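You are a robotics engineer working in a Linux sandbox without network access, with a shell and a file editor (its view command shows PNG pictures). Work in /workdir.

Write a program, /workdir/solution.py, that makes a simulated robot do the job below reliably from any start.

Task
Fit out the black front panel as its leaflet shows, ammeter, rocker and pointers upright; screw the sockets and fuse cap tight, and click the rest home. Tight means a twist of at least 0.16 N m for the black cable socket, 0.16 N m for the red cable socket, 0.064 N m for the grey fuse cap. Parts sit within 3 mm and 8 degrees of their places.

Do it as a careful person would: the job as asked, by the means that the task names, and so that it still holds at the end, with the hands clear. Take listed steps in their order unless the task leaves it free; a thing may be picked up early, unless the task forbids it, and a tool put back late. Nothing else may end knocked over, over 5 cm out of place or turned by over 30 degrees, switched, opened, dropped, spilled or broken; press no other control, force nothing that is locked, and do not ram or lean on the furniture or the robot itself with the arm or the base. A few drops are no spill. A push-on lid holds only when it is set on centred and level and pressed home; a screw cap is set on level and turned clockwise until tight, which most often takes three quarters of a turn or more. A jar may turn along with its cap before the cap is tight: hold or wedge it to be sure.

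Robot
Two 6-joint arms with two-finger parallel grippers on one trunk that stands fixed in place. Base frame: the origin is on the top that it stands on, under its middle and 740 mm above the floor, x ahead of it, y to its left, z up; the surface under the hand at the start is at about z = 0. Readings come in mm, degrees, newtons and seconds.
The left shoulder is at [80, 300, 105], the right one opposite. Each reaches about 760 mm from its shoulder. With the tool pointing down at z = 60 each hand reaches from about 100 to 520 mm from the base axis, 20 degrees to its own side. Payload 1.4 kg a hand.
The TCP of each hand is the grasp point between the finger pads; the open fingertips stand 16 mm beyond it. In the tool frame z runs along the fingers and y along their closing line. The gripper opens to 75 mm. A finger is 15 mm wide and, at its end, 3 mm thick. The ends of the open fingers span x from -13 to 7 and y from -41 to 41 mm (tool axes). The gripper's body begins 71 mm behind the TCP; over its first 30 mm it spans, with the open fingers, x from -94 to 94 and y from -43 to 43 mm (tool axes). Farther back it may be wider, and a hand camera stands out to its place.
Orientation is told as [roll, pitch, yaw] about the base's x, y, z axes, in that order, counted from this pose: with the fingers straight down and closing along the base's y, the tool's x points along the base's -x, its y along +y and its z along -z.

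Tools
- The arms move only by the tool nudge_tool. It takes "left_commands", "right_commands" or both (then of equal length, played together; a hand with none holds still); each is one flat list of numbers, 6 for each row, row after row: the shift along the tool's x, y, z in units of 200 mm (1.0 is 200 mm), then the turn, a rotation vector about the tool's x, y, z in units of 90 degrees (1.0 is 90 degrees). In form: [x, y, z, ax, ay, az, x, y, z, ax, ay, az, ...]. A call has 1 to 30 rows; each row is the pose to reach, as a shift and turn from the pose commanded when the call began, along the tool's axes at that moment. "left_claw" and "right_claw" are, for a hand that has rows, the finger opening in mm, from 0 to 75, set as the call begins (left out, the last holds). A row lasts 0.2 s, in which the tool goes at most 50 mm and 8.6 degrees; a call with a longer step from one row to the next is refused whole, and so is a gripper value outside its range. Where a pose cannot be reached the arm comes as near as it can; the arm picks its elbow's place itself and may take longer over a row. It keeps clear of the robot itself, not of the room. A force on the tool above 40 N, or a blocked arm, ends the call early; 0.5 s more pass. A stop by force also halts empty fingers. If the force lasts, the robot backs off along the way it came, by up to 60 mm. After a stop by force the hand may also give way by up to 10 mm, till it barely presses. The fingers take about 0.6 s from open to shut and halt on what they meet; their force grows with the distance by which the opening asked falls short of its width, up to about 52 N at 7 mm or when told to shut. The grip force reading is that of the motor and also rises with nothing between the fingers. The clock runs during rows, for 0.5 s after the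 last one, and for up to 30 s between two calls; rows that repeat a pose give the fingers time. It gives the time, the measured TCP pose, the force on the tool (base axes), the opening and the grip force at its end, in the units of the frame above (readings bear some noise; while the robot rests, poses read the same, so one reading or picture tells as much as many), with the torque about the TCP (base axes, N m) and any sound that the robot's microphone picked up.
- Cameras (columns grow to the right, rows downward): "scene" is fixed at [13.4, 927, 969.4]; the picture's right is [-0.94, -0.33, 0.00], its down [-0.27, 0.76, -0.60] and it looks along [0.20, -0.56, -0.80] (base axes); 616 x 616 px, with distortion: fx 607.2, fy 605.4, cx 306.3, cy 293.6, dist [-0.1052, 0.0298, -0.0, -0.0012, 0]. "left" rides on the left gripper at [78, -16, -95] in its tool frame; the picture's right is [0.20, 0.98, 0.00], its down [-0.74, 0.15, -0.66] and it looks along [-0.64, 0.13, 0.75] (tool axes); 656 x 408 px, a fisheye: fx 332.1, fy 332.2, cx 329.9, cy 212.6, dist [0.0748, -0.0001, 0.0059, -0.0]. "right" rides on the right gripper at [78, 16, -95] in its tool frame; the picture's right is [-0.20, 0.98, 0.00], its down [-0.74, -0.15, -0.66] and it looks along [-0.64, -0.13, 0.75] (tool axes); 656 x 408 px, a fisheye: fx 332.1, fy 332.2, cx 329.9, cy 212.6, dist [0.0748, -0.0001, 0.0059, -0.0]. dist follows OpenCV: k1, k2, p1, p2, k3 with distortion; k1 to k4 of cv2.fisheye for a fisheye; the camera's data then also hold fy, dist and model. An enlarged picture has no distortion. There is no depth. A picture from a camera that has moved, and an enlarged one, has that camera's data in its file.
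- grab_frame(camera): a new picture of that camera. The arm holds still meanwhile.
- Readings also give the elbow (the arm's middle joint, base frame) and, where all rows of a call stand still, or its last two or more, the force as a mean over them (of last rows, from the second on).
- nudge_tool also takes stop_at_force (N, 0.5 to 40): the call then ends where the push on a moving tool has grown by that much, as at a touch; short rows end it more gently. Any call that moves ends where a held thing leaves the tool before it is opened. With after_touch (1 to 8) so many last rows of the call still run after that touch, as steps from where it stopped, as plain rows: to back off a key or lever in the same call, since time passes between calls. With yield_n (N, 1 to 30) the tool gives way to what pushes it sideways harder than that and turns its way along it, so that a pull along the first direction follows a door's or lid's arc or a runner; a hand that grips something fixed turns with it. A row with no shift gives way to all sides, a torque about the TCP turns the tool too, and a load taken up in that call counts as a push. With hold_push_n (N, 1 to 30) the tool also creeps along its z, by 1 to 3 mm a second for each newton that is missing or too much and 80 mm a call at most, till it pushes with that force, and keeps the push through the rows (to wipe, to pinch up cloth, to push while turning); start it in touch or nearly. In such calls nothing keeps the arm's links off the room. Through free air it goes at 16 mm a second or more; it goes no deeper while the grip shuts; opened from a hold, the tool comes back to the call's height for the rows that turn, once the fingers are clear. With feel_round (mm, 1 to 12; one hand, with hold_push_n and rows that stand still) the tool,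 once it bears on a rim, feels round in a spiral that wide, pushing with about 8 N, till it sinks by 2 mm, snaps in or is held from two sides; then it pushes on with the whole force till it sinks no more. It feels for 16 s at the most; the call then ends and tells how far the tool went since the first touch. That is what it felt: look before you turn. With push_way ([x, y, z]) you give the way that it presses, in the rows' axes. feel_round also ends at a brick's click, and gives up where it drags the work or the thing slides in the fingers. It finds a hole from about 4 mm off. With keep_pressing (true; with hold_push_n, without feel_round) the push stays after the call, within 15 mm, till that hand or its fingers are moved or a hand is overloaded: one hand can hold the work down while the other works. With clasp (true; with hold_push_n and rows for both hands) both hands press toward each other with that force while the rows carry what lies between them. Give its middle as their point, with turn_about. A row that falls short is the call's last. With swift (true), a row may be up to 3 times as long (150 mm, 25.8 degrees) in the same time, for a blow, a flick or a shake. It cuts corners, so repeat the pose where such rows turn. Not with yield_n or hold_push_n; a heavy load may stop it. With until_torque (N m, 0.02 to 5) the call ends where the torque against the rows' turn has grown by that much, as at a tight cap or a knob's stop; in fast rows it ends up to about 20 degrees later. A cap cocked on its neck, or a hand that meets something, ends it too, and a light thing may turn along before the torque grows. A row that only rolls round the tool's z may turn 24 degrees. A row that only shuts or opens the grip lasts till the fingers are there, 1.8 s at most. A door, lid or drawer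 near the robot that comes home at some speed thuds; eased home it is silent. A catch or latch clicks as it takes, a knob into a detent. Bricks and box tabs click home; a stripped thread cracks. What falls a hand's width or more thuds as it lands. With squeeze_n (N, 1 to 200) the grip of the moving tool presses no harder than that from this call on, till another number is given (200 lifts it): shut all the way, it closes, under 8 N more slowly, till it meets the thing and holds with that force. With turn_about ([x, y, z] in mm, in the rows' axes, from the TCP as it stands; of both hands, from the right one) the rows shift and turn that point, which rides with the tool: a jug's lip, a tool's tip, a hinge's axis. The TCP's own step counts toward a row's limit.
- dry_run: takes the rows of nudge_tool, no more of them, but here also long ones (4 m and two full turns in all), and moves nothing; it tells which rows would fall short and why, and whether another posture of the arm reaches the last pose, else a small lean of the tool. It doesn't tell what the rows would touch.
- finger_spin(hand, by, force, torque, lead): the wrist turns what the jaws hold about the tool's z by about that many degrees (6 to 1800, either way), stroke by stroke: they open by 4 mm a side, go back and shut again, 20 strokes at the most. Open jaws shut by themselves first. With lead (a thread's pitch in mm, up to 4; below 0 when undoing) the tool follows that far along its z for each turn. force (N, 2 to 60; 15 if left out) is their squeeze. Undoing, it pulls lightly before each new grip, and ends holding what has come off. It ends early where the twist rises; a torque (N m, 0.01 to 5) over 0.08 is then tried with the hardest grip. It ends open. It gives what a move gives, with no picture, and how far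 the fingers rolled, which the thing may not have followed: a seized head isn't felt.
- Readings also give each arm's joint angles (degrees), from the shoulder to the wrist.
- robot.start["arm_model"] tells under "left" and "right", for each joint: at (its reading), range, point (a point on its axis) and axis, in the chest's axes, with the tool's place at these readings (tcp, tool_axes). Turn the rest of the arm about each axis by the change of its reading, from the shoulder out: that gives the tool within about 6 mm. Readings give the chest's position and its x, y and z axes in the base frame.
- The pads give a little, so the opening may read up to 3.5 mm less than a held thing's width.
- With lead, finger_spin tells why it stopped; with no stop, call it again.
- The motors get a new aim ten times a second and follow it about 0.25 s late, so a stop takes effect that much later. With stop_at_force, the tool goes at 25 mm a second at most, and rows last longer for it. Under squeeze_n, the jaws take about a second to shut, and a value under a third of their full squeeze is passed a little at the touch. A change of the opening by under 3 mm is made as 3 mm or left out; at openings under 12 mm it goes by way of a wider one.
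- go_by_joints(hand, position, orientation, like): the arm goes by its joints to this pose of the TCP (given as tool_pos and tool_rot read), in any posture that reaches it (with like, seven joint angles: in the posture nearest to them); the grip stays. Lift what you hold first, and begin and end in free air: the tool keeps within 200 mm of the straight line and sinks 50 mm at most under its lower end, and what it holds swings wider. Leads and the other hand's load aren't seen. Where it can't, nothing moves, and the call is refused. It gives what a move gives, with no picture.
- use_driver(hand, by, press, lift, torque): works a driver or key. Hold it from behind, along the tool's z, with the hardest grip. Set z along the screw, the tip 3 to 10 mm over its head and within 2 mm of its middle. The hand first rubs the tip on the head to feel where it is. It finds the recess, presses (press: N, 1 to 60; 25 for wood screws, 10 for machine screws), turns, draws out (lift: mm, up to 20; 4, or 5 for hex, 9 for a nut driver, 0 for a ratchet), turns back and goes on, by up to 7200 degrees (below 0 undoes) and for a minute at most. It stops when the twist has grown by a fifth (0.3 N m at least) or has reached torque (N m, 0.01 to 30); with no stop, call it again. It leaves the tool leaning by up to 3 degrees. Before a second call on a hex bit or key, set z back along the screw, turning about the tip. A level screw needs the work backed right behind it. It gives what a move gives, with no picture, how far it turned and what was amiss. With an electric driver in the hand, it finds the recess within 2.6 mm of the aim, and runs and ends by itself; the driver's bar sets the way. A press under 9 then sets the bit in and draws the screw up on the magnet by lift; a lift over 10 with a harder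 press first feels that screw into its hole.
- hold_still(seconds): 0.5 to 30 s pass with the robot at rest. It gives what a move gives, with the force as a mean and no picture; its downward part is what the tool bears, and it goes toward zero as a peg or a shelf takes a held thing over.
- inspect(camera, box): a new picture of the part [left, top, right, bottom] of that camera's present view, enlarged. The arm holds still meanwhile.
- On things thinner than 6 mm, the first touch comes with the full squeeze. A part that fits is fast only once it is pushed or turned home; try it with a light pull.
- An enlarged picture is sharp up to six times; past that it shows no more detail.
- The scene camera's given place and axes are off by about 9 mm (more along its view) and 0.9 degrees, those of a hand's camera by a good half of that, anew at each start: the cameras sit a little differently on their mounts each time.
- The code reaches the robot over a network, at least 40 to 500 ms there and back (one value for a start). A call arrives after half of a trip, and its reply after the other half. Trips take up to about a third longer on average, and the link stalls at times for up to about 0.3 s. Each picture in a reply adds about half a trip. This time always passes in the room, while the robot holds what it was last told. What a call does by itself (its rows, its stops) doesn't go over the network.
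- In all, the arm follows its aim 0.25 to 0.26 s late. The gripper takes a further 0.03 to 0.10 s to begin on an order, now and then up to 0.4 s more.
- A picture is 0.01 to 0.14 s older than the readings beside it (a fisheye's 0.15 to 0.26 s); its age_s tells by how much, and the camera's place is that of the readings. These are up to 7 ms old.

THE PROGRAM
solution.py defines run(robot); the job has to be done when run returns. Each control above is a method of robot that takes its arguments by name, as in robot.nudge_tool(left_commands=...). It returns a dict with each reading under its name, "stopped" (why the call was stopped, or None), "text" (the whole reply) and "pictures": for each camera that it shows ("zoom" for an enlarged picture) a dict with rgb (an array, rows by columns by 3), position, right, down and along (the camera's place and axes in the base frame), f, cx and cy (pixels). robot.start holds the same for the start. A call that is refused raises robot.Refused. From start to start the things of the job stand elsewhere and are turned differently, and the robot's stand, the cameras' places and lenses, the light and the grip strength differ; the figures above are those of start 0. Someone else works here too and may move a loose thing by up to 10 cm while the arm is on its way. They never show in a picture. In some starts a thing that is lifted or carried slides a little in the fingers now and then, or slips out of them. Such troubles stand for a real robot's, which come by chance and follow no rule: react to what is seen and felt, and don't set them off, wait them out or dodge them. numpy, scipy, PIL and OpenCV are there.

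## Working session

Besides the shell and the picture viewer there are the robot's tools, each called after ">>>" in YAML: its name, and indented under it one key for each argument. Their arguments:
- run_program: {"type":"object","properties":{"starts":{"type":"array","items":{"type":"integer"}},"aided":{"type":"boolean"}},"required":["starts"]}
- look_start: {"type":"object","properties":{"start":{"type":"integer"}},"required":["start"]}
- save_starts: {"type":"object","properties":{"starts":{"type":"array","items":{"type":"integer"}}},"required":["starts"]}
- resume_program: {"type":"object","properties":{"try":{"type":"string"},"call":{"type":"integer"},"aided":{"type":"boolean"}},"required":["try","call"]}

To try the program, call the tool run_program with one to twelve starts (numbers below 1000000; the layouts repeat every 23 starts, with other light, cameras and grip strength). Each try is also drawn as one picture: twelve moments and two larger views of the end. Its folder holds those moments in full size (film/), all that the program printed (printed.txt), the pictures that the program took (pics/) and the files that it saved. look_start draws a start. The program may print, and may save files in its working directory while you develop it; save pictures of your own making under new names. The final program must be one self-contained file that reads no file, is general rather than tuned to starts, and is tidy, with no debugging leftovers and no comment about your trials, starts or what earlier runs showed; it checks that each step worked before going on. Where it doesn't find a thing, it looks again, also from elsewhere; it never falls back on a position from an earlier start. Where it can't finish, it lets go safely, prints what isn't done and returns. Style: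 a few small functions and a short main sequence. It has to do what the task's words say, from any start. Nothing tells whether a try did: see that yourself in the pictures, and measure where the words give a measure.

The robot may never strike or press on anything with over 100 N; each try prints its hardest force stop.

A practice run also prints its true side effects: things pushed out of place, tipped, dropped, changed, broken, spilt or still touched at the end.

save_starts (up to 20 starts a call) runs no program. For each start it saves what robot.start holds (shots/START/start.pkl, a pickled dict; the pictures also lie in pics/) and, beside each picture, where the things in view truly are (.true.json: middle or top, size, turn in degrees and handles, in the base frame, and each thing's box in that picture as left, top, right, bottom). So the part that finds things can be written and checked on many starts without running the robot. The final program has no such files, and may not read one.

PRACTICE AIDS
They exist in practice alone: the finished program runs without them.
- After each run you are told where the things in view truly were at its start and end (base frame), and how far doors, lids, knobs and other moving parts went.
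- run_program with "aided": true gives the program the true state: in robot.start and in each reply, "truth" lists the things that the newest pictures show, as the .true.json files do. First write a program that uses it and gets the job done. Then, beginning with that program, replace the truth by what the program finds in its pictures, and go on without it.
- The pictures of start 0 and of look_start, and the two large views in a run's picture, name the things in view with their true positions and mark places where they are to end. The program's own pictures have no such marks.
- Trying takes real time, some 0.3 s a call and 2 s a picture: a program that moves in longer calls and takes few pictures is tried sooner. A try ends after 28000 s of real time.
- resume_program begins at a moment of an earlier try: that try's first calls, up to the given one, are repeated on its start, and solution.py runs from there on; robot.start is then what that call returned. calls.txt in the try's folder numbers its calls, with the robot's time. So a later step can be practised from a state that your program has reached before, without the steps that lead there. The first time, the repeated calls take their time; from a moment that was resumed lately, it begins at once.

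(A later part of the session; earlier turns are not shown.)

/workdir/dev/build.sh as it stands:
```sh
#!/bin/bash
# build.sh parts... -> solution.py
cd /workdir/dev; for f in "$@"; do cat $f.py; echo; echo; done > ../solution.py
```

```bash
cd /workdir/dev; cat plan.py
```

```text
# ---------------------------------------------------------------- room for the hand

PAD = 12.0  # the point of the pads that takes a part lies this far beyond the TCP


def skin(*solids, step):
    """Points all over the faces of convex solids."""
    points = [weights @ solid[face] for solid in solids for face in ConvexHull(solid).simplices
              for n in [int(np.ptp(solid[face], axis=0).max() / step) + 1]
              for weights in [np.array([(i, j, n - i - j) for i in range(n + 1)
                                        for j in range(n + 1 - i)]) / n]]
    points = np.vstack(points)
    return points[np.unique((points / step * 1.5).round(), axis=0, return_index=True)[1]]


FINGER_SKIN = np.vstack([FINGERS[1].corners] + [
    skin(points, step=step) for (_, points), step in zip(FINGERS[1].solids, (3, 6, 9, 12))])
BODY_SKIN = skin(block(112, 92, -135, -68, -42), block(36, 40, -122, -84, 78, -17),
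                 block(60, 30, -130, -95, 35, -17), step=14)
WRIST_SKIN = skin(block(150, 76, -40, 92, 40), step=25)


def hand_points(T, q, opening):
    """Points all over the hand; those away from the fingertips are lowered, for a margin."""
    finger = FINGER_SKIN + (0, opening / 2, 0)
    hand = np.vstack([finger, finger * (1, -1, 1), BODY_SKIN])
    hand = apply(T, hand) - np.outer(ramp(hand[:, 2], 0, -50), (0, 0, 5))
    return np.vstack([hand, apply(links(q)[3], WRIST_SKIN)])


class Relief:
    """The heights of all that stands on the table, save one part, tightly and with room to spare."""

    CORNER = np.array([-200, -300])

    def __init__(self, bench, part):
        self.offsets = bench.arm.errors[:6]
        things = [(FIXTURE, bench.panel), (STAND, np.eye(4))]
        things += [(p.shape, bench.seat(p)) for p in PARTS if p not in bench.loose]
        things += [(p.shape, pose) for p, pose in bench.places.items() if p is not part]
        solids = [apply(pose, points) for shape, pose in things for _, points in shape.solids]
        cells = np.moveaxis(np.mgrid[:1100, :1300, :1], 0, -1)[:, :, 0] + (*self.CORNER, 0)
        heights = np.float32(leaflet_heights(cells, bench.panel, bench.leaflet))
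        self.tight = cv2.dilate(self.add(heights, solids), np.ones((3, 3)))
        clutter = [lathe((40, 0), (40, 18)) + place for place in bench.things]
        self.roomy = cv2.dilate(self.add(heights, clutter), np.ones((13, 13)))

    def add(self, heights, solids):
        drawn = np.zeros_like(heights)
        for points in sorted(solids, key=lambda points: points[:, 2].max()):
            outline = cv2.convexHull(np.int32(points[:, 1::-1] - self.CORNER[::-1] + 0.5))
            cv2.fillConvexPoly(drawn, outline, points[:, 2].max())
        return np.maximum(heights, drawn, out=heights)

    def cells(self, points):
        return tuple(np.clip(points[:, :2] - self.CORNER + 0.5, 0, 1099).astype(int).T)

    def cost(self, T, opening):
        """How awkward a tool pose is; infinite where the hand cannot be."""
        q = joints_for(T)
        slack = slack_of(q - self.offsets)
        if slack < 2.5 or q[2] < 15:
            return np.inf
        points = hand_points(T, q, opening)
        cells = self.cells(points)
        if (points[:, 2] - self.tight[cells]).min() < 0.5:
            return np.inf
        crowded = np.mean(points[:, 2] < self.roomy[cells] + 3)
        near_foot = max(85 - norm(points[points[:, 2] < 190, :2] - FOOT[:2], axis=1).min(), 0)
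        return 30 * crowded ** 0.5 + near_foot / 3 + 15 / slack + 30 / q[2]

    def clear_spots(self, panel):
        """The four roomiest places on the panel's part of the table, in easy reach."""
        spots = np.array([apply(panel, (x, y, -PANEL_TOP))
                          for x in range(-280, 111, 15) for y in range(-300, 201, 15)])
        out = norm(spots[:, :2] - FOOT[:2], axis=1)
        spots = spots[(spots[:, 0] > 100) & (out > 180) & (out < 400) & (norm(spots, axis=1) > 190)]
        room = cv2.distanceTransform(np.uint8(self.roomy == 0), cv2.DIST_L2, 3)[self.cells(spots)]
        for _ in range(4):
            spot, most = spots[room.argmax()], room.max()
            room[norm(spots - spot, axis=1) < 70] = 0
            if most > 24:
                yield spot


# ---------------------------------------------------------------- choosing the way of a part


@dataclass(eq=False)
class Grasp:
    tool: np.ndarray     # the tool's pose on the table
    held: np.ndarray     # the part's pose in the tool, once the fingers have squared it
    opening: float
    cost: float


def hover(T):
    return shift(z=20) @ T @ shift(z=-25)


def hold(height, spin=0, lean=0):
    """A part's pose in the tool, with the pads on its axis at a height."""
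    return inv(downward((0, 0, height), spin, lean) @ shift(z=-PAD))


def lean_of(held):
    """How far a held part's foot points toward the camera's side."""
    return heading(-held[[2, 0], 2])


def swung(held, angle):
    """A hold after the part has swung between the pads."""
    return shift(z=PAD) @ turn(y=angle) @ shift(z=-PAD) @ held


def tipped(angle, tilt):
    """A tilt that lifts the side that lies in the direction of an angle."""
    return turn(z=angle) @ turn(y=-tilt) @ turn(z=-angle)


def folding(part, wall, lean, share, gap=0.0):
    """The tool's pose while a slim part's foot, set against a wall, swings down."""
    first = np.clip(lean - 55, 0, 38)
    slope = np.radians((1 - share) * min(90 - lean + first, 78) + share * 78)
    out, up = turn(y=-np.degrees(slope))[[0, 2], :3] @ (part.grip, 0, -4.5)
    return wall @ downward((out + gap, 0, 35 - 2 * share + up), 0, first - share * (first + 10)) @ shift(z=-PAD)


class Plan:
    """The ways to take one part and bring it home, among all that stands on the table."""

    def __init__(self, bench, part):
        self.arm, self.part, self.panel, self.seat = bench.arm, part, bench.panel, bench.seat(part)
        self.relief, self.known = Relief(bench, part), {}
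        self.skin = skin(*(points for _, points in part.shape.solids), step=3)
        self.spots = list(self.relief.clear_spots(bench.panel))

    def once(self, work, T):
        """The result of some work for a pose, kept for poses that differ only by a symmetry."""
        key = work, (T[:3, 2 * (not self.part.mark):].round(2) + 0).tobytes()
            self.known[key] = work(T)

    def grasps(self, pose, leans, place, skew=0, up=0):
        """The grasps of the part at a pose by a place on it, leaning from that place's z by given angles.

        With skew the fingers come turned and straighten the part; up takes it that much higher."""
        part, pad = self.part, (pose @ place)[:3, 3]
        skewed = shift(*pad) @ turn(z=skew) @ shift(*-pad) @ pose
        for spin in range(0, 360, 90 if part.square or place[2, 2] < 0.5 else 15):
            for lean in leans if abs((pose @ place @ turn(z=spin))[2, 1]) < 0.3 else ():
                tool = shift(z=up) @ skewed @ place @ inv(hold(0, spin, lean))
                if tool[2, 2] < -0.62:
                    cost, opening = self.room(tool, pose)
                    if cost < np.inf:
                        cost += 0.3 * abs(skew) + 1.5 * up + 7 * np.arccos(min(-tool[2, 2], 1)) + 15 * abs(tool[2, 1])
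                        yield Grasp(tool, inv(tool) @ skewed, opening, cost)

    def room(self, tool, pose):
        """The cost and the opening with which the fingers can get round the part at a pose."""
        x, y, z = apply(inv(tool) @ pose, self.skin).T
        between = (z < 17) & (x < 9) & (x > 0.88 * z - 21)
        width = 2 * abs(y[between]).max(initial=0)
        if width > 70 or z[between].min(initial=16) > 10:
            return np.inf, 0
        best = np.inf, 0
        for spare in (4, 8, 14):
            opening = min(width + spare, 75)
            cost = self.relief.cost(tool, opening) + 24 / spare
            if cost == np.inf:
                break
            best = min(best, (cost, opening))
        return best if best[0] < np.inf and self.relief.cost(hover(tool), best[1]) < np.inf else (np.inf, 0)

    def dock(self, held):
        """The cost of the best way to bring the part home in a hold, and its pose there."""
        part, ways = self.part, []
        for yaw in range(0, 1 if part.mark else 360, 15):
            pose = self.seat @ turn(z=yaw)
            ways.append((max(self.relief.cost(shift(z=up) @ pose @ inv(held), max(part.widths) + 8)
                             for up in (3, part.travel + 10)), pose))
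        return min(ways, key=lambda way: way[0])

    def wall(self, held):
        """The cost and the frame of the best place on the panel's sides for swinging the part down."""
        walls = [self.panel @ upright(x, 95 * side, 90 * side, -PANEL_TOP)
                 for side in (1, -1) for x in range(-60, 61, 30)]
        ways = [(max(self.relief.cost(folding(self.part, wall, lean_of(held), share, 8), 12)
                     for share in (0, 0.5, 1)), wall) for wall in walls]
        return min(ways, key=lambda way: way[0])

    def askew(self, held):
        return abs(lean_of(held)) > self.part.lean + 8

    def onward(self, held):
        """The cost of going home from a hold without setting the part down."""
        part = self.part
        if apply(inv(held), (0, 0, PAD))[2] < part.grip - 5:
            return np.inf
        if not self.askew(held):
            return self.dock(held)[0]
        if part.slim and 0 < lean_of(held) < 103:
            return self.wall(held)[0] + self.once(self.onward, hold(part.grip))
        return np.inf

    def direct(self, pose):
        """The cost and the grasp of each way to fit the part from a pose without setting it down."""
        part = self.part
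        leans = range(-part.lean, 1 + (95 if part.slim else part.lean), 5)
        return [(grasp.cost + self.once(self.onward, grasp.held), grasp)
                for grasp in self.grasps(pose, leans, shift(z=part.grip))]

    def prospect(self, pose):
        """The cost still to come for the part lying at a pose."""
        costs = [cost for cost, _ in self.direct(pose)]
        if pose[2, 2] < 0.9 and not self.part.slim:
            grasps = self.grasps(pose, range(-55, 56, 5), shift(z=self.part.grip))
            costs += [20 + grasp.cost for grasp in grasps]
        return min([90, *costs])

    def stopover(self, held):
        """The cost of the best way to set the part down, the tool's pose there and the part's."""
        part, ways = self.part, [(np.inf, None, None)]
        side = max(max(tilt) for tilt in part.rests if max(tilt) < 180)

        def landed(spot, yaw, tilt):
            T = downward((0, 0, 0), heading(spot - FOOT) + yaw, tilt) @ held
            return shift(*spot[:2] - part.middle(T)[:2], -apply(T, part.shape.corners)[:, 2].min()) @ T

        for rest in (side, -side) if part.slim else (0, side, -side):
            tilt = wrap(lean_of(held) - rest) if abs(held[1, 2]) < 0.7 else 0
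            short = np.sign(tilt) * np.clip(abs(tilt) - 33, 0, 12)  # it tips the rest of the way
            for spot, yaw in product(self.spots, range(-120, 121, 30)) if abs(tilt) < 62 else ():
                tool = landed(spot, yaw, tilt - short) @ inv(held)
                cost = self.relief.cost(shift(z=5) @ tool, max(part.widths) + 14) + abs(tilt) / 12 + abs(short) / 3
                if cost < min(way[0] for way in ways):
                    pose = landed(spot, yaw, tilt)
                    outlook = part.resting(*spot[:2], *plain_rest(part, pose, abs(rest)))
                    ways.append((cost + 5 + self.once(self.prospect, outlook), tool, pose))
        return min(ways, key=lambda way: way[0])

    def detours(self, pose):
        """The cost and the grasp of each way to take the part from a pose and set it down elsewhere."""
        part, lying = self.part, pose[2, 2] < 0.9
        middle = shift(z=part.height / 2)
        places = [(0, shift(z=part.grip)), (6, middle)]
        if lying and part.slim:
            places += [(10, shift(z=4)), (8, middle @ turn(x=90))]
        skews = (0, -15, 15, -30, 30, -45, 45) if part.square or lying else (0,)
        ups = (0, 4, 8) if part.square or not lying else (0,)
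        ways = [(extra + grasp.cost, grasp) for (extra, place), skew, up in product(places, skews, ups)
                for grasp in self.grasps(pose, range(-180, 180, 5 if skew == up == 0 else 10), place, skew, up)]
        return [(cost + self.once(self.stopover, grasp.held)[0], grasp)
                for cost, grasp in sorted(ways, key=lambda way: way[0])[:60]]

    def choose(self, pose, doubt):
        """The best grasp of the part at a pose; doubt stirs the ranking, for a new try."""
        stir, ways = np.random.default_rng(doubt), []
        for limit, more in ((22, self.direct), (np.inf, self.detours)):
            ways = sorted(ways + more(pose), key=lambda way: way[0] + 2 * doubt * stir.random())
            for cost, grasp in ways[:40]:
                if cost < limit and self.arm.can_reach(grasp.tool):
                    note("plan", cost, grasp.cost, "lean", lean_of(grasp.held), "tilt", np.degrees(np.arcsin(-grasp.tool[2, 0])), "pad", apply(inv(grasp.held), (0, 0, PAD)), "open", grasp.opening, "direct" if self.onward(grasp.held) < np.inf else "detour")
                    return grasp
        raise Mishap(f"there is no room to take the {self.part.name}")

    def dip(self, home, held, wish):
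        """The direction near a wished one, in the part's frame, in which its foot is tipped up."""
        part, rim = self.part, shift(z=self.part.travel) @ home
        return min(range(45, 360, 90) if part.square else range(0, 360, 30),
                   key=lambda angle: abs(wrap(angle - wish)) / 30 + self.relief.cost(
                       rim @ tipped(angle, part.dip) @ inv(held), max(part.widths)))

    def press(self, doubt):
        """The pose of the shut fingers on top of the part in its seat; doubt passes over the best."""
        top = apply(self.seat, (0, 0, self.part.height))
        poses = [downward(top, heading(top - FOOT) + yaw, lean) @ shift(-1.2 - np.clip(lean / 2, -4, 4), 0, -16)
                 for lean in (0, 5, 10, 15, 20, 25, -10) for yaw in (0, 45, -45, 90, -90)]
        poses.sort(key=lambda T: 8 * np.arccos(min(-T[2, 2], 1)) + self.relief.cost(shift(z=20) @ T, 0)
                   + 20 / max(slack_of(joints_for(pushing(T, top, (0, 0, -35)))), 0.1))
        return next((T for T in poses[doubt:] if self.arm.can_reach(T, pushing(T, top, (0, 0, -35)))), poses[0])

    def arc(self, opening):
        """The tool's poses, clockwise, through the widest turn that it can give the part in its seat."""
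        pad = apply(self.seat, (0, 0, self.part.grip + 2))
        poses = [downward(pad, heading(pad - FOOT) - yaw) @ shift(z=-PAD) for yaw in range(-112, 113, 8)]
        arcs = groupby(poses, lambda T: self.relief.cost(T, opening) < np.inf and self.arm.can_reach(T))
        return max((list(arc) for free, arc in arcs if free), key=len, default=poses[-5:])


def plain_rest(part, pose, tilt):
    """The yaw, in steps of 15 degrees, and the tilt of a resting pose like the given one."""
    if tilt == 0:
        return 15 * round(heading(pose[:, 0]) / 15) % 90 * part.square, (0, 0)
    tilt = (tilt, 0) if part.square and abs(pose[2, 1]) > 0.7 else (0, tilt)
    return 15 * round((heading(pose[:, 2]) - heading(turn(*tilt)[:, 2])) / 15) % 360, tilt
```

```bash
cd /workdir/dev; cat job.py main.py tail.py e12.py; cat ls.sh
```

```text
# ---------------------------------------------------------------- handling the parts

FIRM, LOOSE = 40, 14  # squeezes: one that holds a part fast, one that lets it swing


class Fitting:
    """The work on one part, from the table to its seat."""

    def __init__(self, bench, part):
        self.bench, self.arm, self.part = bench, bench.arm, part
        self.held, self.seated, self.snaps = None, False, bench.arm.snaps
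        self.misses = self.presses = self.steps = 0  # steps: those taken with the present hold
        self.home, self.fix = bench.seat(part), np.eye(4)  # fix: from the plan to what is seen at the seat

    @property
    def pose(self):
        return self.arm.pose @ self.held

    def take(self):
        arm, bench, part = self.arm, self.bench, self.part
        seen = bench.find(part)
        grasp = Plan(bench, part).choose(seen, self.misses)
        arm.travel(hover(grasp.tool), left_claw=grasp.opening)
        tool = bench.confirm(part) @ inv(seen) @ grasp.tool
        arm.move(tool @ shift(z=-22), 2.5)
        arm.move(tool, 1.5)
        off = inv(arm.pose) @ tool
        note("grasp off", six(inv(off)))
        arm.grip(0, squeeze_n=FIRM)
        self.held, self.steps = shift(off[0, 3], 0, off[2, 3]) @ grasp.held, 0
        arm.move(hover(tool))
        self.check()

    def check(self, swings=(0, -14, 14)):
        """Measures how the part lies in the fingers, between which it may have slid or swung."""
        arm, part = self.arm, self.part
        if arm.width < 4:
            raise Mishap(f"the {part.name} is not in the hand")
        view, fits = arm.look(part.middle(self.pose), 60), []
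        for swing, out in product(swings, (0, 5)):
            start = arm.pose @ shift(z=out) @ swung(self.held, swing)
            pose, support = fit(view, part.shape, start, (2, 2, 2, 2, 4, 2), arm.pose, (3, 2, 1.3, 0.8, 0.5, 0.4))
            fits.append((support + 0.04 * (not fits), pose))
        support, pose = max(fits, key=lambda pair: pair[0])
        pose = oriented(view, part, pose)
        note("in hand", six(inv(self.pose) @ pose), support, "lean", lean_of(inv(arm.pose) @ pose), "pad", apply(inv(pose) @ arm.pose, (0, 0, PAD)))
        show(view, part.shape, pose, part)
        if support > 0.25:
            self.held = inv(arm.pose) @ pose

    def let_go(self):
        """Eases any push, opens the fingers and draws them back."""
        arm = self.arm
        arm.slide(arm.pose)
        arm.grip(arm.width + 12)
        self.held = None
        arm.move(hover(arm.pose))

    def put_down(self):
        arm = self.arm
        _, tool, rest = Plan(self.bench, self.part).stopover(self.held)
        if tool is None:
            raise Mishap(f"there is no room to set the {self.part.name} down")
        arm.travel(shift(z=20) @ tool)
        arm.move(shift(z=7) @ tool, 2)
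        arm.slide(shift(z=-4) @ tool)
        note("down off", six(inv(tool) @ arm.pose), "at", self.part.middle(rest), rest[2, 2])
        self.bench.places[self.part] = rest
        self.let_go()

    def fold(self, wall):
        """Swings a slim part in line with the fingers by leaning its foot on the panel's side."""
        arm, part, lean, aims = self.arm, self.part, lean_of(self.held), []
        arm.travel(folding(part, wall, lean, 0, 20))
        arm.move(folding(part, wall, lean, 0, 8), 2)
        for share, push in ((0, 1), (0, 5), (0.25, 6), (0.5, 6), (0.75, 6), (1, 5)):
            tool = folding(part, wall, lean, share)
            force = wall[:3, :3] @ (-push, 0, 0.4 * push * (1 - share))
            aims.append(pushing(tool, apply(tool, (0, 0, PAD)), force))
        arm.slide(*aims, squeeze_n=LOOSE)
        note("folded", apply(inv(wall) @ arm.pose, (0, 0, PAD)), np.degrees(np.arcsin(-arm.pose[2, 0])))
        arm.slide(folding(part, wall, lean, 1, 25), step=12, squeeze_n=FIRM)
        self.held = swung(self.held, -lean)
        self.check(np.arange(0, lean + 5, 12))

    def bring(self, plan):
        """Holds the part over its seat, and measures both from there."""
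        arm, bench, part = self.arm, self.bench, self.part
        _, home = plan.dock(self.held)
        arm.travel(shift(z=part.travel + 14) @ home @ inv(self.held))
        self.check()
        view = arm.look()
        view.screen(part.shape, self.pose)
        panel, support = fit(view, PANEL, bench.panel, (2, 2, 2, 0.5, 0.5, 0.5), reaches=(3, 2, 1.5, 1, 0.5, 0.5))
        note("local", apply(inv(bench.panel) @ panel, part.seat) - part.seat, six(inv(bench.panel) @ panel)[3:], support)
        self.fix = panel @ inv(bench.panel)
        self.home = self.fix @ home

    def enter(self, plan):
        """Dips one edge of the part in, draws it to the wall, rights it and lets it sink."""
        arm, part, rim = self.arm, self.part, shift(z=self.part.travel) @ self.home
        angle = plan.dip(self.home, self.held, 137 * self.misses)
        way = (rim @ turn(z=angle))[:3, 0] * (-1 if part.cup else 1)
        aside, pull = (5.0, 4.0) if part.square else (1.0, 1.8) if part.cup else (2.0, 1.8)

        def at(out, up, tilt=0, twist=0, down=0, drag=0):
            pose = shift(*way * out) @ shift(z=up) @ rim @ turn(z=twist) @ tipped(angle, tilt)
            return pushing(pose @ inv(self.held), pose[:3, 3], (0, 0, -down) - drag * way)

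        def height():
            return (self.pose - rim)[2, 3]

        arm.move(at(aside, 9, part.dip), 1.0)
        note("above", angle, six(inv(rim) @ self.pose))
        arm.slide(at(aside, -5, part.dip))
        note("dipped", angle, six(inv(rim) @ self.pose))
        up = height()
        arm.slide(at(aside, up, part.dip, down=2.5), at(0, up, part.dip, down=2.5, drag=pull),
                  at(0, up - 2, down=3, drag=pull),
                  *(at(0, up - 3, -1, twist, 3.5, 0.7 * pull) for twist in (2.5, -2.5, 0)))
        note("wiggled", angle, six(inv(rim) @ self.pose))
        for _ in range(4):
            up = height()
            arm.slide(*(at(0, up - 3, 0, twist, 4) for twist in (1.5, -1.5, 0)))
            note("sunk", angle, six(inv(rim) @ self.pose))
            if up - height() < 2 or height() < 4 - part.travel:
                break
        arm.slide(at(0, height(), down=1))
        note("eased", angle, six(inv(rim) @ self.pose))
        if height() > -part.travel / 2:
            arm.slide(at(0, 12))
            raise Mishap(f"the {part.name} did not go in")
        self.seated = True
        self.bench.places.pop(part, None)
        self.let_go()

    def press(self):
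        """Presses the part with the shut fingers, harder each time; tells whether it is home."""
        arm, tool = self.arm, self.fix @ Plan(self.bench, self.part).press(self.presses)
        top = apply(self.home, (0, 0, self.part.height))
        self.presses += 1
        arm.travel(shift(z=22) @ tool, left_claw=0)
        arm.move(shift(z=12) @ tool, 1.5)
        arm.slide(shift(z=-6) @ tool)
        note("touch", six(inv(tool) @ arm.pose))
        touch, forces = shift(z=(arm.pose - tool)[2, 3]) @ tool, [2]
        for force in (20, 27, 34):
            forces = [*np.arange(forces[-1], force, 1.5), force, force]
            arm.follow([pushing(touch, top, (0, 0, -f)) for f in forces], True)
            note("pressed", force, six(inv(tool) @ arm.pose))
            if arm.snaps > self.snaps:
                break
        arm.follow([pushing(touch, top, (0, 0, -f)) for f in np.arange(force, 0, -5)] + [shift(z=12) @ touch], True)
        arm.move(hover(tool))
        return arm.snaps > self.snaps or not self.part.catch and self.sits()

    def screw(self):
        """Turns the part clockwise, stroke by stroke; tells whether it got tight."""
        arm, part, opening = self.arm, self.part, self.part.widths[0] + 14
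        arc = [self.fix @ T for T in Plan(self.bench, part).arc(opening)]
        note("arc", len(arc))
        arm.travel(hover(arc[0]), left_claw=opening)
        arm.move(arc[0] @ shift(z=-18), 2)
        for _ in range(160 // len(arc) + 2):
            arm.move(arc[0], 1.5)
            arm.grip(0, squeeze_n=20)
            if abs(arm.width - part.widths[0]) > 4:
                break
            stiff = arm.follow([pushing(T, T[:3, 3], (0, 0, -4)) for T in arc], True, until_torque=1.2 * part.twist)
            k = np.argmax(np.array(arc)[:, :, 0] @ arm.pose[:, 0])
            note("stroke", k, stiff, six(inv(arc[k]) @ arm.pose))
            if stiff and k < len(arc) - 2 and self.snug():
                self.let_go()
                return True
            arm.slide(arm.pose)
            arm.grip(opening)
            arm.follow(arc[k::-1])
        self.let_go()
        return False

    def snug(self):
        """Turns on in small steps; tells whether the twist rose clear of the asked one and of friction."""
        arm, start = self.arm, self.arm.pose
        arm.grip(0, squeeze_n=200)
        for angle in np.arange(3, 26, 1.5):
            arm.follow([pushing(start @ turn(z=angle), start[:3, 3], (0, 0, -4))] * 2, True)
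            if arm.reply["left_torque"][2] > 1.6 * self.part.twist + 0.16:
                note("snug", angle, six(inv(start) @ arm.pose)[5], arm.reply["left_torque"][2])
                return True
        return False

    def sits(self):
        """Looks whether the part is in its seat."""
        arm, part = self.arm, self.part
        arm.travel(gaze(part.middle(self.home), 190), left_claw=75)
        view = arm.look(part.middle(self.home), 50)
        view.screens.append((PANEL, self.fix @ self.bench.panel))
        pose, support = fit(view, part.shape, self.home, (1, 1, 3, 2, 2, 3), reaches=(3, 2, 1, 0.5, 0.4))
        note("seen", six(inv(self.home) @ pose), support)
        show(view, part.shape, pose, part)
        return support > 0.3

    def advance(self):
        """Takes the next step; tells whether the part is home and fast."""
        part = self.part
        if self.seated:
            if self.screw() if part.twist else self.press():
                return True
            self.seated = self.sits()
            raise Mishap(f"the {part.name} is not fast")
        if self.held is None:
            self.take()
        plan = Plan(self.bench, part)
        self.steps += 1
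        if self.steps > 4 or plan.onward(self.held) >= plan.stopover(self.held)[0]:
            self.put_down()
        elif plan.askew(self.held):
            self.fold(plan.wall(self.held)[1])
        else:
            self.bring(plan)
            if not plan.askew(self.held):
                self.enter(plan)
        return False

    def recover(self):
        """Gets the hand clear after a mishap, and notes whether it still holds the part."""
        arm = self.arm
        self.misses += 1
        if self.seated:
            self.held = None
            arm.grip(arm.width + 12)
        arm.follow([shift(z=up) @ arm.pose for up in (10, 25, 25, 25)])
        if self.held is not None and arm.width < 4:
            self.bench.places[self.part] = self.part.resting(*self.part.middle(self.pose)[:2], 0, (0, 0))
            self.held = None

    def complete(self):
        """Works the part home, trying again after each mishap; tells whether it got there."""
        for _ in range(25):
            try:
                if self.advance():
                    self.bench.loose.remove(self.part)
                    return True
            except Mishap as mishap:
                note("MISHAP", mishap)
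                print(f"{self.part.name}: {mishap}")
                with suppress(Mishap):
                    self.recover()
                if self.misses > 6:
                    break
        if self.held is not None:
            with suppress(Mishap):
                self.put_down()
        return False
def run(robot):
    arm, left = Arm(robot), PARTS
    try:
        bench = Bench(arm, find_panel(arm))
        bench.survey()
        left = bench.loose
        while left and Fitting(bench, left[0]).complete():
            pass
        arm.travel(downward(FOOT + (240, 0, 70), 0), left_claw=75)
    except Mishap as mishap:
        print(f"Stopped: {mishap}")
    print("Not fitted: " + ", ".join(part.name for part in left) if left else "The panel is fitted out.")
import pickle, time
np.set_printoptions(precision=2, suppress=True, linewidth=200)
LOG = open('log.txt', 'w'); RECS = []; CALLS = []; T0 = time.time()
def note(*a):
    print(f'[{time.time()-T0:5.0f}]', *[round(float(x), 2) if isinstance(x, (float, np.floating)) else x for x in a], file=LOG, flush=True)
def extra(r): return ' / '.join(l for l in r['text'].split('\n') if l and not l.startswith(('left_', 'right_', 'chest', 'clock', 'left joints allow', 'right joints allow')))
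class Spy:
    def __init__(s, robot): s.robot = robot; s.start = robot.start; s.Refused = robot.Refused; s.n = 0
    def __getattr__(s, name):
        def f(**k):
            r = getattr(s.robot, name)(**k); s.n += 1
            CALLS.append((s.n, name, k, {a: b for a, b in r.items() if a != 'pictures'})); pickle.dump(CALLS, open('calls.pkl', 'wb'))
            o = {a: b for a, b in k.items() if a not in ('left_commands', 'camera', 'hand')}
            if name in ('inspect', 'grab_frame'): note(f'#{s.n}', name)
            elif name == 'dry_run': note(f'#{s.n}', name, r['text'][:150])
            else: note(f'#{s.n}', name[:6], len(k.get('left_commands', [])) // 6, o or '', 't', r['clock'], r['left_tool_pos'], 'F', r['left_ft_force'], 'Tz', r['left_torque'][2], 'w', r['left_width'], r['left_grip_force'], extra(r))
            return r
        return f
_look = Arm.look
def look(self, *a, **k):
    v = _look(self, *a, **k)
    RECS.append(dict(n=self.robot.n, lens={k: x for k, x in v.lens.items() if k != 'rgb'}, camera=v.camera, pose=self.pose, read=self.read, width=self.width, errors=self.errors, tag=getattr(self, 'tag', '')))
    pickle.dump(RECS, open('recs.pkl', 'wb'))
    return v
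Arm.look = look
def truths(robot):
    t = robot.start['truth']
    if isinstance(t, dict): t = [x for v in t.values() for x in (v['things'] if isinstance(v, dict) else v)]
    return {x['name']: x for x in t}
SHOWN = [0]
def show(view, shape, pose, part, more=()):
    im = view.lens['rgb']; u = view.pixels(apply(pose, shape.corners)); c = (u.min(0) + u.max(0)) / 2
    h = max(np.ptp(u, axis=0).max() * 0.85, 30); s = 150 / h
    M = np.array([[s, 0, 150 - s * c[0]], [0, s, 150 - s * c[1]]])
    im = cv2.warpAffine(im, M, (300, 300), flags=cv2.INTER_CUBIC)
    for sh, T in [(shape, pose), *more]:
        for p in view.edges(sh, T)[1]: cv2.circle(im, tuple(np.round((M[:, :2] @ p + M[:, 2]) * 16).astype(int)), 10, (255, 0, 255), -1, cv2.LINE_AA, 4)
    SHOWN[0] += 1
    cv2.imwrite(f"s{RECS[-1]['n']:03d}_{part.name.replace(' ', '')}.png", np.ascontiguousarray(im[..., ::-1]))
def keep(bench, **more):
    ix = PARTS.index
    pickle.dump(dict(panel=bench.panel, errors=bench.arm.errors, sightings=bench.arm.sightings, loose=[ix(p) for p in bench.loose],
                     places={ix(p): T for p, T in bench.places.items()}, clutter=bench.things, leaflet=bench.leaflet, guesses=[(a, ix(p), T) for a, p, T in bench.guesses], **more), open(f'state{bench.arm.robot.n:03d}.pkl', 'wb'))
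def restore(robot, blob):
    import base64
    d = pickle.loads(base64.b64decode(blob)); arm = Arm.__new__(Arm)
    arm.snaps = 0; arm.robot, arm.errors, arm.sightings = robot, d['errors'], d['sightings']; arm.heed(robot.start)
    arm.lens = robot.grab_frame(camera='left')['pictures']['left']; arm.mount = inv(arm.read) @ read_camera(arm.lens)
    bench = Bench(arm, d['panel']); bench.loose = [PARTS[i] for i in d['loose']]
    bench.places = {PARTS[i]: T for i, T in d['places'].items()}; bench.things = d['clutter']; bench.more = d; bench.leaflet = d['leaflet']; arm.snaps = 0
    bench.guesses = [(a, PARTS[i], T) for a, i, T in d.get('guesses', [])]
    return bench
import traceback
def job(bench, parts):
    for part in parts:
        note('=====', part.name); keep(bench); w = Fitting(bench, part)
        try:
            ok = w.complete()
            note('DONE' if ok else 'FAILED', part.name, w.misses)
            if ok and part.mark: w.sits()
        except Exception: note('CRASH', traceback.format_exc()[-700:].replace('\n', ' ')); ok = False; bench.arm.grip(60)
        if not ok: bench.loose.remove(part)
def run(robot):
    robot = Spy(robot); arm = Arm(robot)
    panel = find_panel(arm); note('PANEL', six(panel), arm.errors)
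    bench = Bench(arm, panel); bench.survey(); keep(bench)
    job(bench, list(PARTS))
    arm.travel(downward(FOOT + (240, 0, 70), 0), left_claw=75)
#!/bin/bash
# condensed log: run from [to]
W=600 /workdir/dev/lg.sh "$@" | python3 -c "
import sys,re
n='';out=[]
for l in sys.stdin:
    l=l.strip()
    if l.startswith('#'):
        n=l.split()[0];m=re.search(r' w [\d.]+ [\d.]+ (.+)',l)
        if m: out.append(n+'!'+re.sub(r'; the commanded pose is now the measured one|\(left hand\)|stopped in ','',m.group(1))[:${X:-110}])
        elif 'dry_run' in l and 'every row' not in l: out.append('dry!')
        continue
    if l.startswith(('guess','plan direct','local','above','dipped','dragged','righted','grasp off')) and not ${A:-0}: continue
    l=re.sub(r'(\d\.\d)\d(?=[ \]])',r'\1',l) if '[' in l and not l.startswith(('measure','in hand','seen','at')) else l
    if l.startswith('measure'): l=re.sub(r'[()\[\]]','',l.split('[',1)[1])[:${M:-32}]
    if l.startswith('at '): l=re.sub(r'(\d+)\.\d+(?=[ \]].*low)',r'\1',l).replace('tilt','t').replace('yaw','y')
    if l.startswith('====='): out.append('\n'+n+' '+l)
    else: out.append(l.replace('[ ','[').replace(' ]',']'))
print(' | '.join(out))"
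```

```bash
cd /workdir; cat dev/lg.sh dev/blob.sh; cat tmp/ed.py; ls runs | tail -3; ls runs/022 2>/dev/null | head; dev/build.sh geo kin vis models parts match arm panel bench plan job tail e12; python3 -c "import solution" ; rm -f log.txt; cat tmp/p1.py
```

```text
#!/bin/bash
# lg.sh run from-pattern [to-pattern]
sed -n "/$2/,${3:-\$}p" /workdir/runs/$1/log.txt | grep -v "grab_frame\|inspect" | sed -E "s/np.float64//g; s/(\.[0-9])[0-9]{5,}/\1/g; s/nudge_ //; s/'//g; s/left_//g; s/stops so far: [0-9]+, the hardest at [0-9]+ N//; s/, push_way: \[[^]]*\]//; s/ +/ /g; s/, / /g; s/^\[ *[0-9]+\] //" | cut -c1-${W:-250}
#!/bin/bash
echo "BLOB = '$(base64 -w0 /workdir/runs/$1/state$2.pkl)'" > /workdir/dev/blob.py
def sub(f,a,b,n=1):
    s=open(f).read(); assert a in s,(f,a[:50]); open(f,'w').write(s.replace(a,b,n))
def between(f,a,b,new):
    s=open(f).read(); i=s.index(a); j=s.index(b,i) if b else len(s); open(f,'w').write(s[:i]+new+s[j:])
A,B,P,J,V='dev/arm.py dev/bench.py dev/plan.py dev/job.py dev/vis.py'.split()
022_start20
022_start4
022_start9
exec(open('/workdir/dev/u2.py').read())
note=lambda *a:None
class FA:
    errors=USUAL_ERRORS
    def can_reach(s,T,*a):
        d=T[:3,3]-FOOT;rel=abs(wrap(heading(-T[:,0])-heading(d)));tilt=np.degrees(np.arcsin(-T[2,0]));r=norm(d[:2])
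        tab={0:[180,180,150,110,100,110,110,120],-10:[150,150,130,100,100,100,110,120],-20:[130,130,120,100,90,100,110,120],-30:[110,110,110,110,90,90,100,110],-40:[90,90,100,100,100,90,90,110]}
        if -80<wrap(heading(-T[:,0])-heading(d))<-25: r+=20
        return r>=tab[int(np.clip(round(tilt/10),-4,0)*10)][min(int(round(rel/15)),7)]-5
PAN=pickle.load(open('/workdir/tmp/pan.pkl','rb'))
def setup(k):
    b=Bench(FA(),upright(*PAN[k],0,50));t=LAY[k].get('panel leaflet');b.leaflet=upright(*t['centre'][:2],t['yaw']+90)@shift(-92) if t else b.panel@shift(154,52,-50)
    for p in [p for p in PARTS if NAMES[p.name] in LAY[k]]:
        t=LAY[k][NAMES[p.name]];tilt=(0,0) if t['tilt']<20 else ((0,95) if 'lens' in p.name else (82,0))
        b.places[p]=p.resting(*t['centre'][:2],t['yaw']+(0 if 'lens' in p.name else 90),tilt)
    return b
def way(b,p):
    steps=''
    for i in range(5):
        pl=Plan(b,p)
        try: g=pl.choose(b.places[p],0)
        except Mishap: return steps+'X'
        steps+=f'{np.degrees(np.arcsin(-g.tool[2,0])):.0f}({g.cost:.0f})'
        steps+='e'*int(abs(g.held[1,2])>.7);on=pl.onward(g.held); st=pl.stopover(g.held) if on>15 else (np.inf,)
        if on<st[0]: return steps+('F' if pl.askew(g.held) else '')+(f'[{on:.0f}]' if on>10 else '')
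        b.places[p]=st[2];steps+=f'>{np.degrees(np.arcsin(-st[1][2,0])):.0f}>'
    return steps+'?'
if __name__=='__main__':
  for k in map(int,sys.argv[1:]):
    b=setup(k);t0=time.time();out=[]
    for p in [p for p in PARTS if NAMES[p.name] in LAY[k]]:
        out.append(p.name[:3]+':'+way(b,p));b.loose.remove(p);del b.places[p]
    print(k,round(time.time()-t0),' '.join(out),flush=True)
```

>>> run_program:
  starts: [0,4,13,16]
  aided: true

```text
start 0: the program ran to its end; ended at 2607 s after 1272 calls; force stops 0; side effects: none; picture: runs/023_start0/film.png
truly, at the start (base frame, mm): panel fuse middle [250.0, 160.0, 19.0], turned 104.0 degrees; ammeter middle [388.0, 633.0, 18.0], turned -103.0 degrees; mains rocker middle [363.0, 223.0, 17.0], turned -92.0 degrees; green lamp lens middle [132.0, 339.0, 8.0], turned 52.0 degrees; yellow lamp lens middle [454.0, 132.0, 8.0], turned 40.0 degrees; black cable socket middle [409.0, 738.0, 17.0], turned -79.0 degrees; red cable socket middle [100.0, 463.0, 17.0], turned 90.0 degrees; grey fuse cap middle [166.0, 605.0, 10.0], turned -132.0 degrees; red pointer knob middle [278.0, 700.0, 11.0], turned -130.0 degrees; blue pointer knob middle [426.0, 283.0, 11.0], turned -34.0 degrees; red scrap tray middle [300.0, -340.0, 15.0], turned -90.0 degrees; red guard knob middle [220.0, -235.0, 9.0], turned 180.0 degrees; panel leaflet middle [568.0, 458.0, 133.0], turned -93.0 degrees; drive leaflet middle [579.0, -125.0, 133.0], turned -90.0 degrees; worn drive roller middle [410.0, 45.0, 6.0], turned -90.0 degrees; yellow roller knob middle [340.0, 45.0, 9.0], turned 180.0 degrees
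truly, at the end (base frame, mm): ammeter middle [393.0, 495.0, 46.0], turned -90.0 degrees; mains rocker middle [327.0, 388.0, 49.0], turned -90.0 degrees; green lamp lens middle [132.0, 339.0, 8.0], turned 52.0 degrees; yellow lamp lens middle [397.0, 386.0, 53.0], turned 149.0 degrees; black cable socket middle [250.0, 510.0, 51.0], turned 109.0 degrees; red cable socket middle [250.0, 390.0, 51.0], turned 0.0 degrees; grey fuse cap middle [250.0, 450.0, 68.0], turned 129.0 degrees; red pointer knob middle [323.0, 504.0, 63.0], turned -92.0 degrees; blue pointer knob middle [323.0, 446.0, 63.0], turned -95.0 degrees; red scrap tray middle [300.0, -340.0, 15.0], turned -90.0 degrees; red guard knob middle [220.0, -235.0, 9.0], turned 180.0 degrees; drive leaflet middle [579.0, -125.0, 133.0], turned -90.0 degrees; clear roller guard middle [215.0, -115.0, 6.0], turned -90.0 degrees; yellow roller knob middle [340.0, 45.0, 9.0], turned 180.0 degrees; new drive roller middle [250.0, 45.0, 6.0], turned -65.0 degrees; panel leaflet middle [568.0, 458.0, 133.0], turned -93.0 degrees
green lens: the green lens is not to be found
green lens: the green lens is not to be found
green lens: the green lens is not to be found
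green lens: the green lens is not to be found
green lens: the green lens is not to be found
green lens: the green lens is not to be found
green lens: the green lens is not to be found
red socket: stopped in row 22 (left hand): the held thing left the tool; the commanded pose is now the measured one
red socket: stopped in row 21 (left hand): the held thing left the tool; the commanded pose is now the measured one
red socket: stopped in row 14 (left hand): the held thing left the tool; the commanded pose is now the measured one
red socket: stopped in row 16 (left hand): the held thing left the tool; the commanded pose is now the measured one
red socket: stopped in row 17 (left hand): the held thing left the tool; the commanded pose is now the measured one
fuse cap: the fuse cap did not go in
fuse cap: stopped in row 29 (left hand): the held thing left the tool; the commanded pose is now the measured one
fuse cap: stopped in row 24 (left hand): the held thing left the tool; the commanded pose is now the measured one

start 4: the program ran to its end; ended at 3386 s after 1551 calls; force stops 0; side effects: none; picture: runs/023_start4/film.png
truly, at the start (base frame, mm): panel fuse middle [508.0, 76.0, 19.0], turned 142.0 degrees; ammeter middle [391.0, 502.0, 18.0], turned -99.0 degrees; mains rocker middle [425.0, 218.0, 17.0], turned 105.0 degrees; green lamp lens middle [572.0, 80.0, 8.0], turned 132.0 degrees; yellow lamp lens middle [425.0, 81.0, 8.0], turned 38.0 degrees; black cable socket middle [445.0, 615.0, 17.0], turned 146.0 degrees; red cable socket middle [252.0, 122.0, 17.0], turned 89.0 degrees; grey fuse cap middle [198.0, 365.0, 10.0], turned -109.0 degrees; red pointer knob middle [231.0, 499.0, 11.0], turned -20.0 degrees; blue pointer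 knob middle [237.0, 200.0, 11.0], turned 25.0 degrees; red guard knob middle [270.0, -335.0, 9.0], turned 180.0 degrees; red scrap tray middle [350.0, -440.0, 15.0], turned -90.0 degrees; clear roller guard middle [265.0, -215.0, 6.0], turned -90.0 degrees; drive leaflet middle [629.0, -225.0, 133.0], turned -90.0 degrees; yellow roller knob middle [390.0, -55.0, 9.0], turned 180.0 degrees; worn drive roller middle [460.0, -55.0, 6.0], turned -90.0 degrees
truly, at the end (base frame, mm): panel fuse middle [97.0, 529.0, 5.0], turned 80.0 degrees; ammeter middle [443.0, 395.0, 46.0], turned -90.0 degrees; mains rocker middle [377.0, 288.0, 49.0], turned -91.0 degrees; green lamp lens middle [672.0, 121.0, 8.0], turned -150.0 degrees; yellow lamp lens middle [447.0, 286.0, 53.0], turned -150.0 degrees; black cable socket middle [300.0, 410.0, 51.0], turned 20.0 degrees; red cable socket middle [300.0, 290.0, 51.0], turned 178.0 degrees; grey fuse cap middle [327.0, 325.0, 61.0], turned -151.0 degrees; red pointer knob middle [373.0, 404.0, 63.0], turned -85.0 degrees; blue pointer knob middle [373.0, 346.0, 63.0], turned -84.0 degrees; red guard knob middle [270.0, -335.0, 9.0], turned 180.0 degrees; red scrap tray middle [350.0, -440.0, 15.0], turned -90.0 degrees; clear roller guard middle [265.0, -215.0, 6.0], turned -90.0 degrees; drive leaflet middle [629.0, -225.0, 133.0], turned -90.0 degrees; yellow roller knob middle [390.0, -55.0, 9.0], turned 180.0 degrees; worn drive roller middle [460.0, -55.0, 6.0], turned -90.0 degrees
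green lens: the green lens is not in the hand
green lens: the green lens is not to be found
green lens: the green lens is not to be found
green lens: the green lens is not to be found
green lens: the green lens is not to be found
green lens: the green lens is not to be found
green lens: the green lens is not to be found
black socket: stopped in row 17 (left hand): the held thing left the tool; the commanded pose is now the measured one
black socket: stopped in row 26 (left hand): the held thing left the tool; the commanded pose is now the measured one
black socket: stopped in row 15 (left hand): the held thing left the tool; the commanded pose is now the measured one
black socket: stopped in row 22 (left hand): the held thing left the tool; the commanded pose is now the measured one
black socket: stopped in row 19 (left hand): the held thing left the tool; the commanded pose is now the measured one
black socket: stopped in row 19 (left hand): the held thing left the tool; the commanded pose is now the measured one
black socket: stopped in row 28 (left hand): the held thing left the tool; the commanded pose is now the measured one
red socket: stopped in row 14 (left hand): the held thing left the tool; the commanded pose is now the measured one
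red socket: stopped in row 14 (left hand): the held thing left the tool; the commanded pose is now the measured one
red socket: stopped in row 14 (left hand): the held thing left the tool; the commanded pose is now the measured one
red socket: stopped in row 17 (left hand): the held thing left the tool; the commanded pose is now the measured one
red socket: stopped in row 15 (left hand): the held thing left the tool; the commanded pose is now the measured one
red socket: stopped in row 18 (left hand): the held thing left the tool; the commanded pose is now the measured one
red socket: stopped in row 14 (left hand): the held thing left the tool; the commanded pose is now the measured one
fuse: there is no room to take the fuse
fuse: there is no room to take the fuse
fuse: there is no room to take the fuse
fuse cap: the fuse cap is not fast
fuse cap: the fuse cap is not to be found
fuse cap: the fuse cap is not to be found
fuse cap: the fuse cap is not to be found
fuse cap: the fuse cap is not to be found
fuse cap: the fuse cap is not to be found
fuse cap: the fuse cap is not to be found
red knob: the red knob did not go in
red knob: the red knob did not go in
blue knob: the blue knob did not go in

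start 13: the program ran to its end; ended at 3555 s after 1700 calls; force stops 0; side effects: none; picture: runs/023_start13/film.png
truly, at the start (base frame, mm): panel fuse middle [398.0, 124.0, 19.0], turned -167.0 degrees; ammeter middle [356.0, 640.0, 18.0], turned 57.0 degrees; mains rocker middle [454.0, 259.0, 12.0], turned 143.0 degrees; green lamp lens middle [205.0, 334.0, 8.0], turned 94.0 degrees; yellow lamp lens middle [220.0, 466.0, 8.0], turned 55.0 degrees; black cable socket middle [259.0, 580.0, 17.0], turned -178.0 degrees; red cable socket middle [168.0, 222.0, 17.0], turned 102.0 degrees; grey fuse cap middle [387.0, 551.0, 10.0], turned -118.0 degrees; red pointer knob middle [332.0, 534.0, 11.0], turned 75.0 degrees; blue pointer knob middle [262.0, 193.0, 11.0], turned -135.0 degrees; red scrap tray middle [350.0, -390.0, 15.0], turned -90.0 degrees; red guard knob middle [270.0, -285.0, 9.0], turned 180.0 degrees; clear roller guard middle [265.0, -165.0, 6.0], turned -90.0 degrees; drive leaflet middle [629.0, -175.0, 133.0], turned -90.0 degrees; yellow roller knob middle [390.0, -5.0, 9.0], turned 180.0 degrees; worn drive roller middle [460.0, -5.0, 6.0], turned -90.0 degrees
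truly, at the end (base frame, mm): ammeter middle [443.0, 445.0, 46.0], turned -90.0 degrees; mains rocker middle [454.0, 259.0, 12.0], turned 143.0 degrees; green lamp lens middle [430.0, 381.0, 65.0], turned -180.0 degrees; yellow lamp lens middle [447.0, 336.0, 53.0], turned 118.0 degrees; black cable socket middle [300.0, 460.0, 51.0], turned -46.0 degrees; red cable socket middle [300.0, 340.0, 51.0], turned 118.0 degrees; grey fuse cap middle [300.0, 400.0, 68.0], turned 46.0 degrees; red pointer knob middle [373.0, 454.0, 63.0], turned -86.0 degrees; blue pointer knob middle [373.0, 396.0, 63.0], turned -85.0 degrees; red scrap tray middle [350.0, -390.0, 15.0], turned -90.0 degrees; red guard knob middle [270.0, -285.0, 9.0], turned 180.0 degrees; clear roller guard middle [265.0, -165.0, 6.0], turned -90.0 degrees; drive leaflet middle [629.0, -175.0, 133.0], turned -90.0 degrees; yellow roller knob middle [390.0, -5.0, 9.0], turned 180.0 degrees; panel leaflet middle [606.0, 420.0, 133.0], turned -88.0 degrees; worn drive roller middle [460.0, -5.0, 6.0], turned -90.0 degrees
rocker: the rocker is not to be found
rocker: the rocker is not to be found
rocker: the rocker is not to be found
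rocker: the rocker is not to be found
rocker: the rocker is not to be found
rocker: the rocker is not to be found
rocker: the rocker is not to be found
green lens: the green lens is not fast
green lens: the green lens is not to be found
green lens: the green lens is not to be found
green lens: the green lens is not to be found
green lens: the green lens is not to be found
green lens: the green lens is not to be found
green lens: the green lens is not to be found
black socket: the black socket is not fast
red socket: stopped in row 29 (left hand): the held thing left the tool; the commanded pose is now the measured one
red socket: stopped in row 23 (left hand): the held thing left the tool; the commanded pose is now the measured one
red socket: stopped in row 18 (left hand): the held thing left the tool; the commanded pose is now the measured one
red socket: stopped in row 29 (left hand): the held thing left the tool; the commanded pose is now the measured one
red socket: stopped in row 24 (left hand): the held thing left the tool; the commanded pose is now the measured one
fuse cap: the fuse cap is not fast

start 16: the program ran to its end; ended at 1264 s after 672 calls; force stops 0; side effects: none; picture: runs/023_start16/film.png
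truly, at the start (base frame, mm): panel fuse middle [279.0, 148.0, 19.0], turned -39.0 degrees; ammeter middle [361.0, 625.0, 18.0], turned -19.0 degrees; mains rocker middle [368.0, 228.0, 17.0], turned -139.0 degrees; green lamp lens middle [173.0, 227.0, 8.0], turned 108.0 degrees; yellow lamp lens middle [159.0, 412.0, 8.0], turned 29.0 degrees; black cable socket middle [377.0, 707.0, 17.0], turned 147.0 degrees; red cable socket middle [429.0, 262.0, 17.0], turned 164.0 degrees; grey fuse cap middle [433.0, 590.0, 10.0], turned -149.0 degrees; red pointer knob middle [139.0, 620.0, 11.0], turned 153.0 degrees; blue pointer knob middle [202.0, 281.0, 11.0], turned 158.0 degrees; red scrap tray middle [300.0, -340.0, 15.0], turned -90.0 degrees; red guard knob middle [220.0, -235.0, 9.0], turned 180.0 degrees; drive leaflet middle [579.0, -125.0, 133.0], turned -90.0 degrees; clear roller guard middle [215.0, -115.0, 6.0], turned -90.0 degrees; worn drive roller middle [410.0, 45.0, 6.0], turned -90.0 degrees; yellow roller knob middle [340.0, 45.0, 9.0], turned 180.0 degrees
truly, at the end (base frame, mm): ammeter middle [393.0, 495.0, 46.0], turned -90.0 degrees; mains rocker middle [327.0, 388.0, 49.0], turned -89.0 degrees; green lamp lens middle [397.0, 428.0, 53.0], turned 105.0 degrees; yellow lamp lens middle [397.0, 386.0, 53.0], turned -137.0 degrees; black cable socket middle [250.0, 510.0, 51.0], turned -34.0 degrees; red cable socket middle [250.0, 390.0, 51.0], turned -126.0 degrees; grey fuse cap middle [250.0, 450.0, 68.0], turned 42.0 degrees; red pointer knob middle [323.0, 504.0, 63.0], turned -94.0 degrees; blue pointer knob middle [323.0, 446.0, 63.0], turned -98.0 degrees; red scrap tray middle [300.0, -340.0, 15.0], turned -90.0 degrees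; red guard knob middle [220.0, -235.0, 9.0], turned 180.0 degrees; drive leaflet middle [579.0, -125.0, 133.0], turned -90.0 degrees; clear roller guard middle [215.0, -115.0, 6.0], turned -90.0 degrees; yellow roller knob middle [340.0, 45.0, 9.0], turned 180.0 degrees; new drive roller middle [250.0, 45.0, 6.0], turned -65.0 degrees; panel leaflet middle [579.0, 465.0, 133.0], turned -90.0 degrees
red socket: stopped in row 22 (left hand): the held thing left the tool; the commanded pose is now the measured one
```

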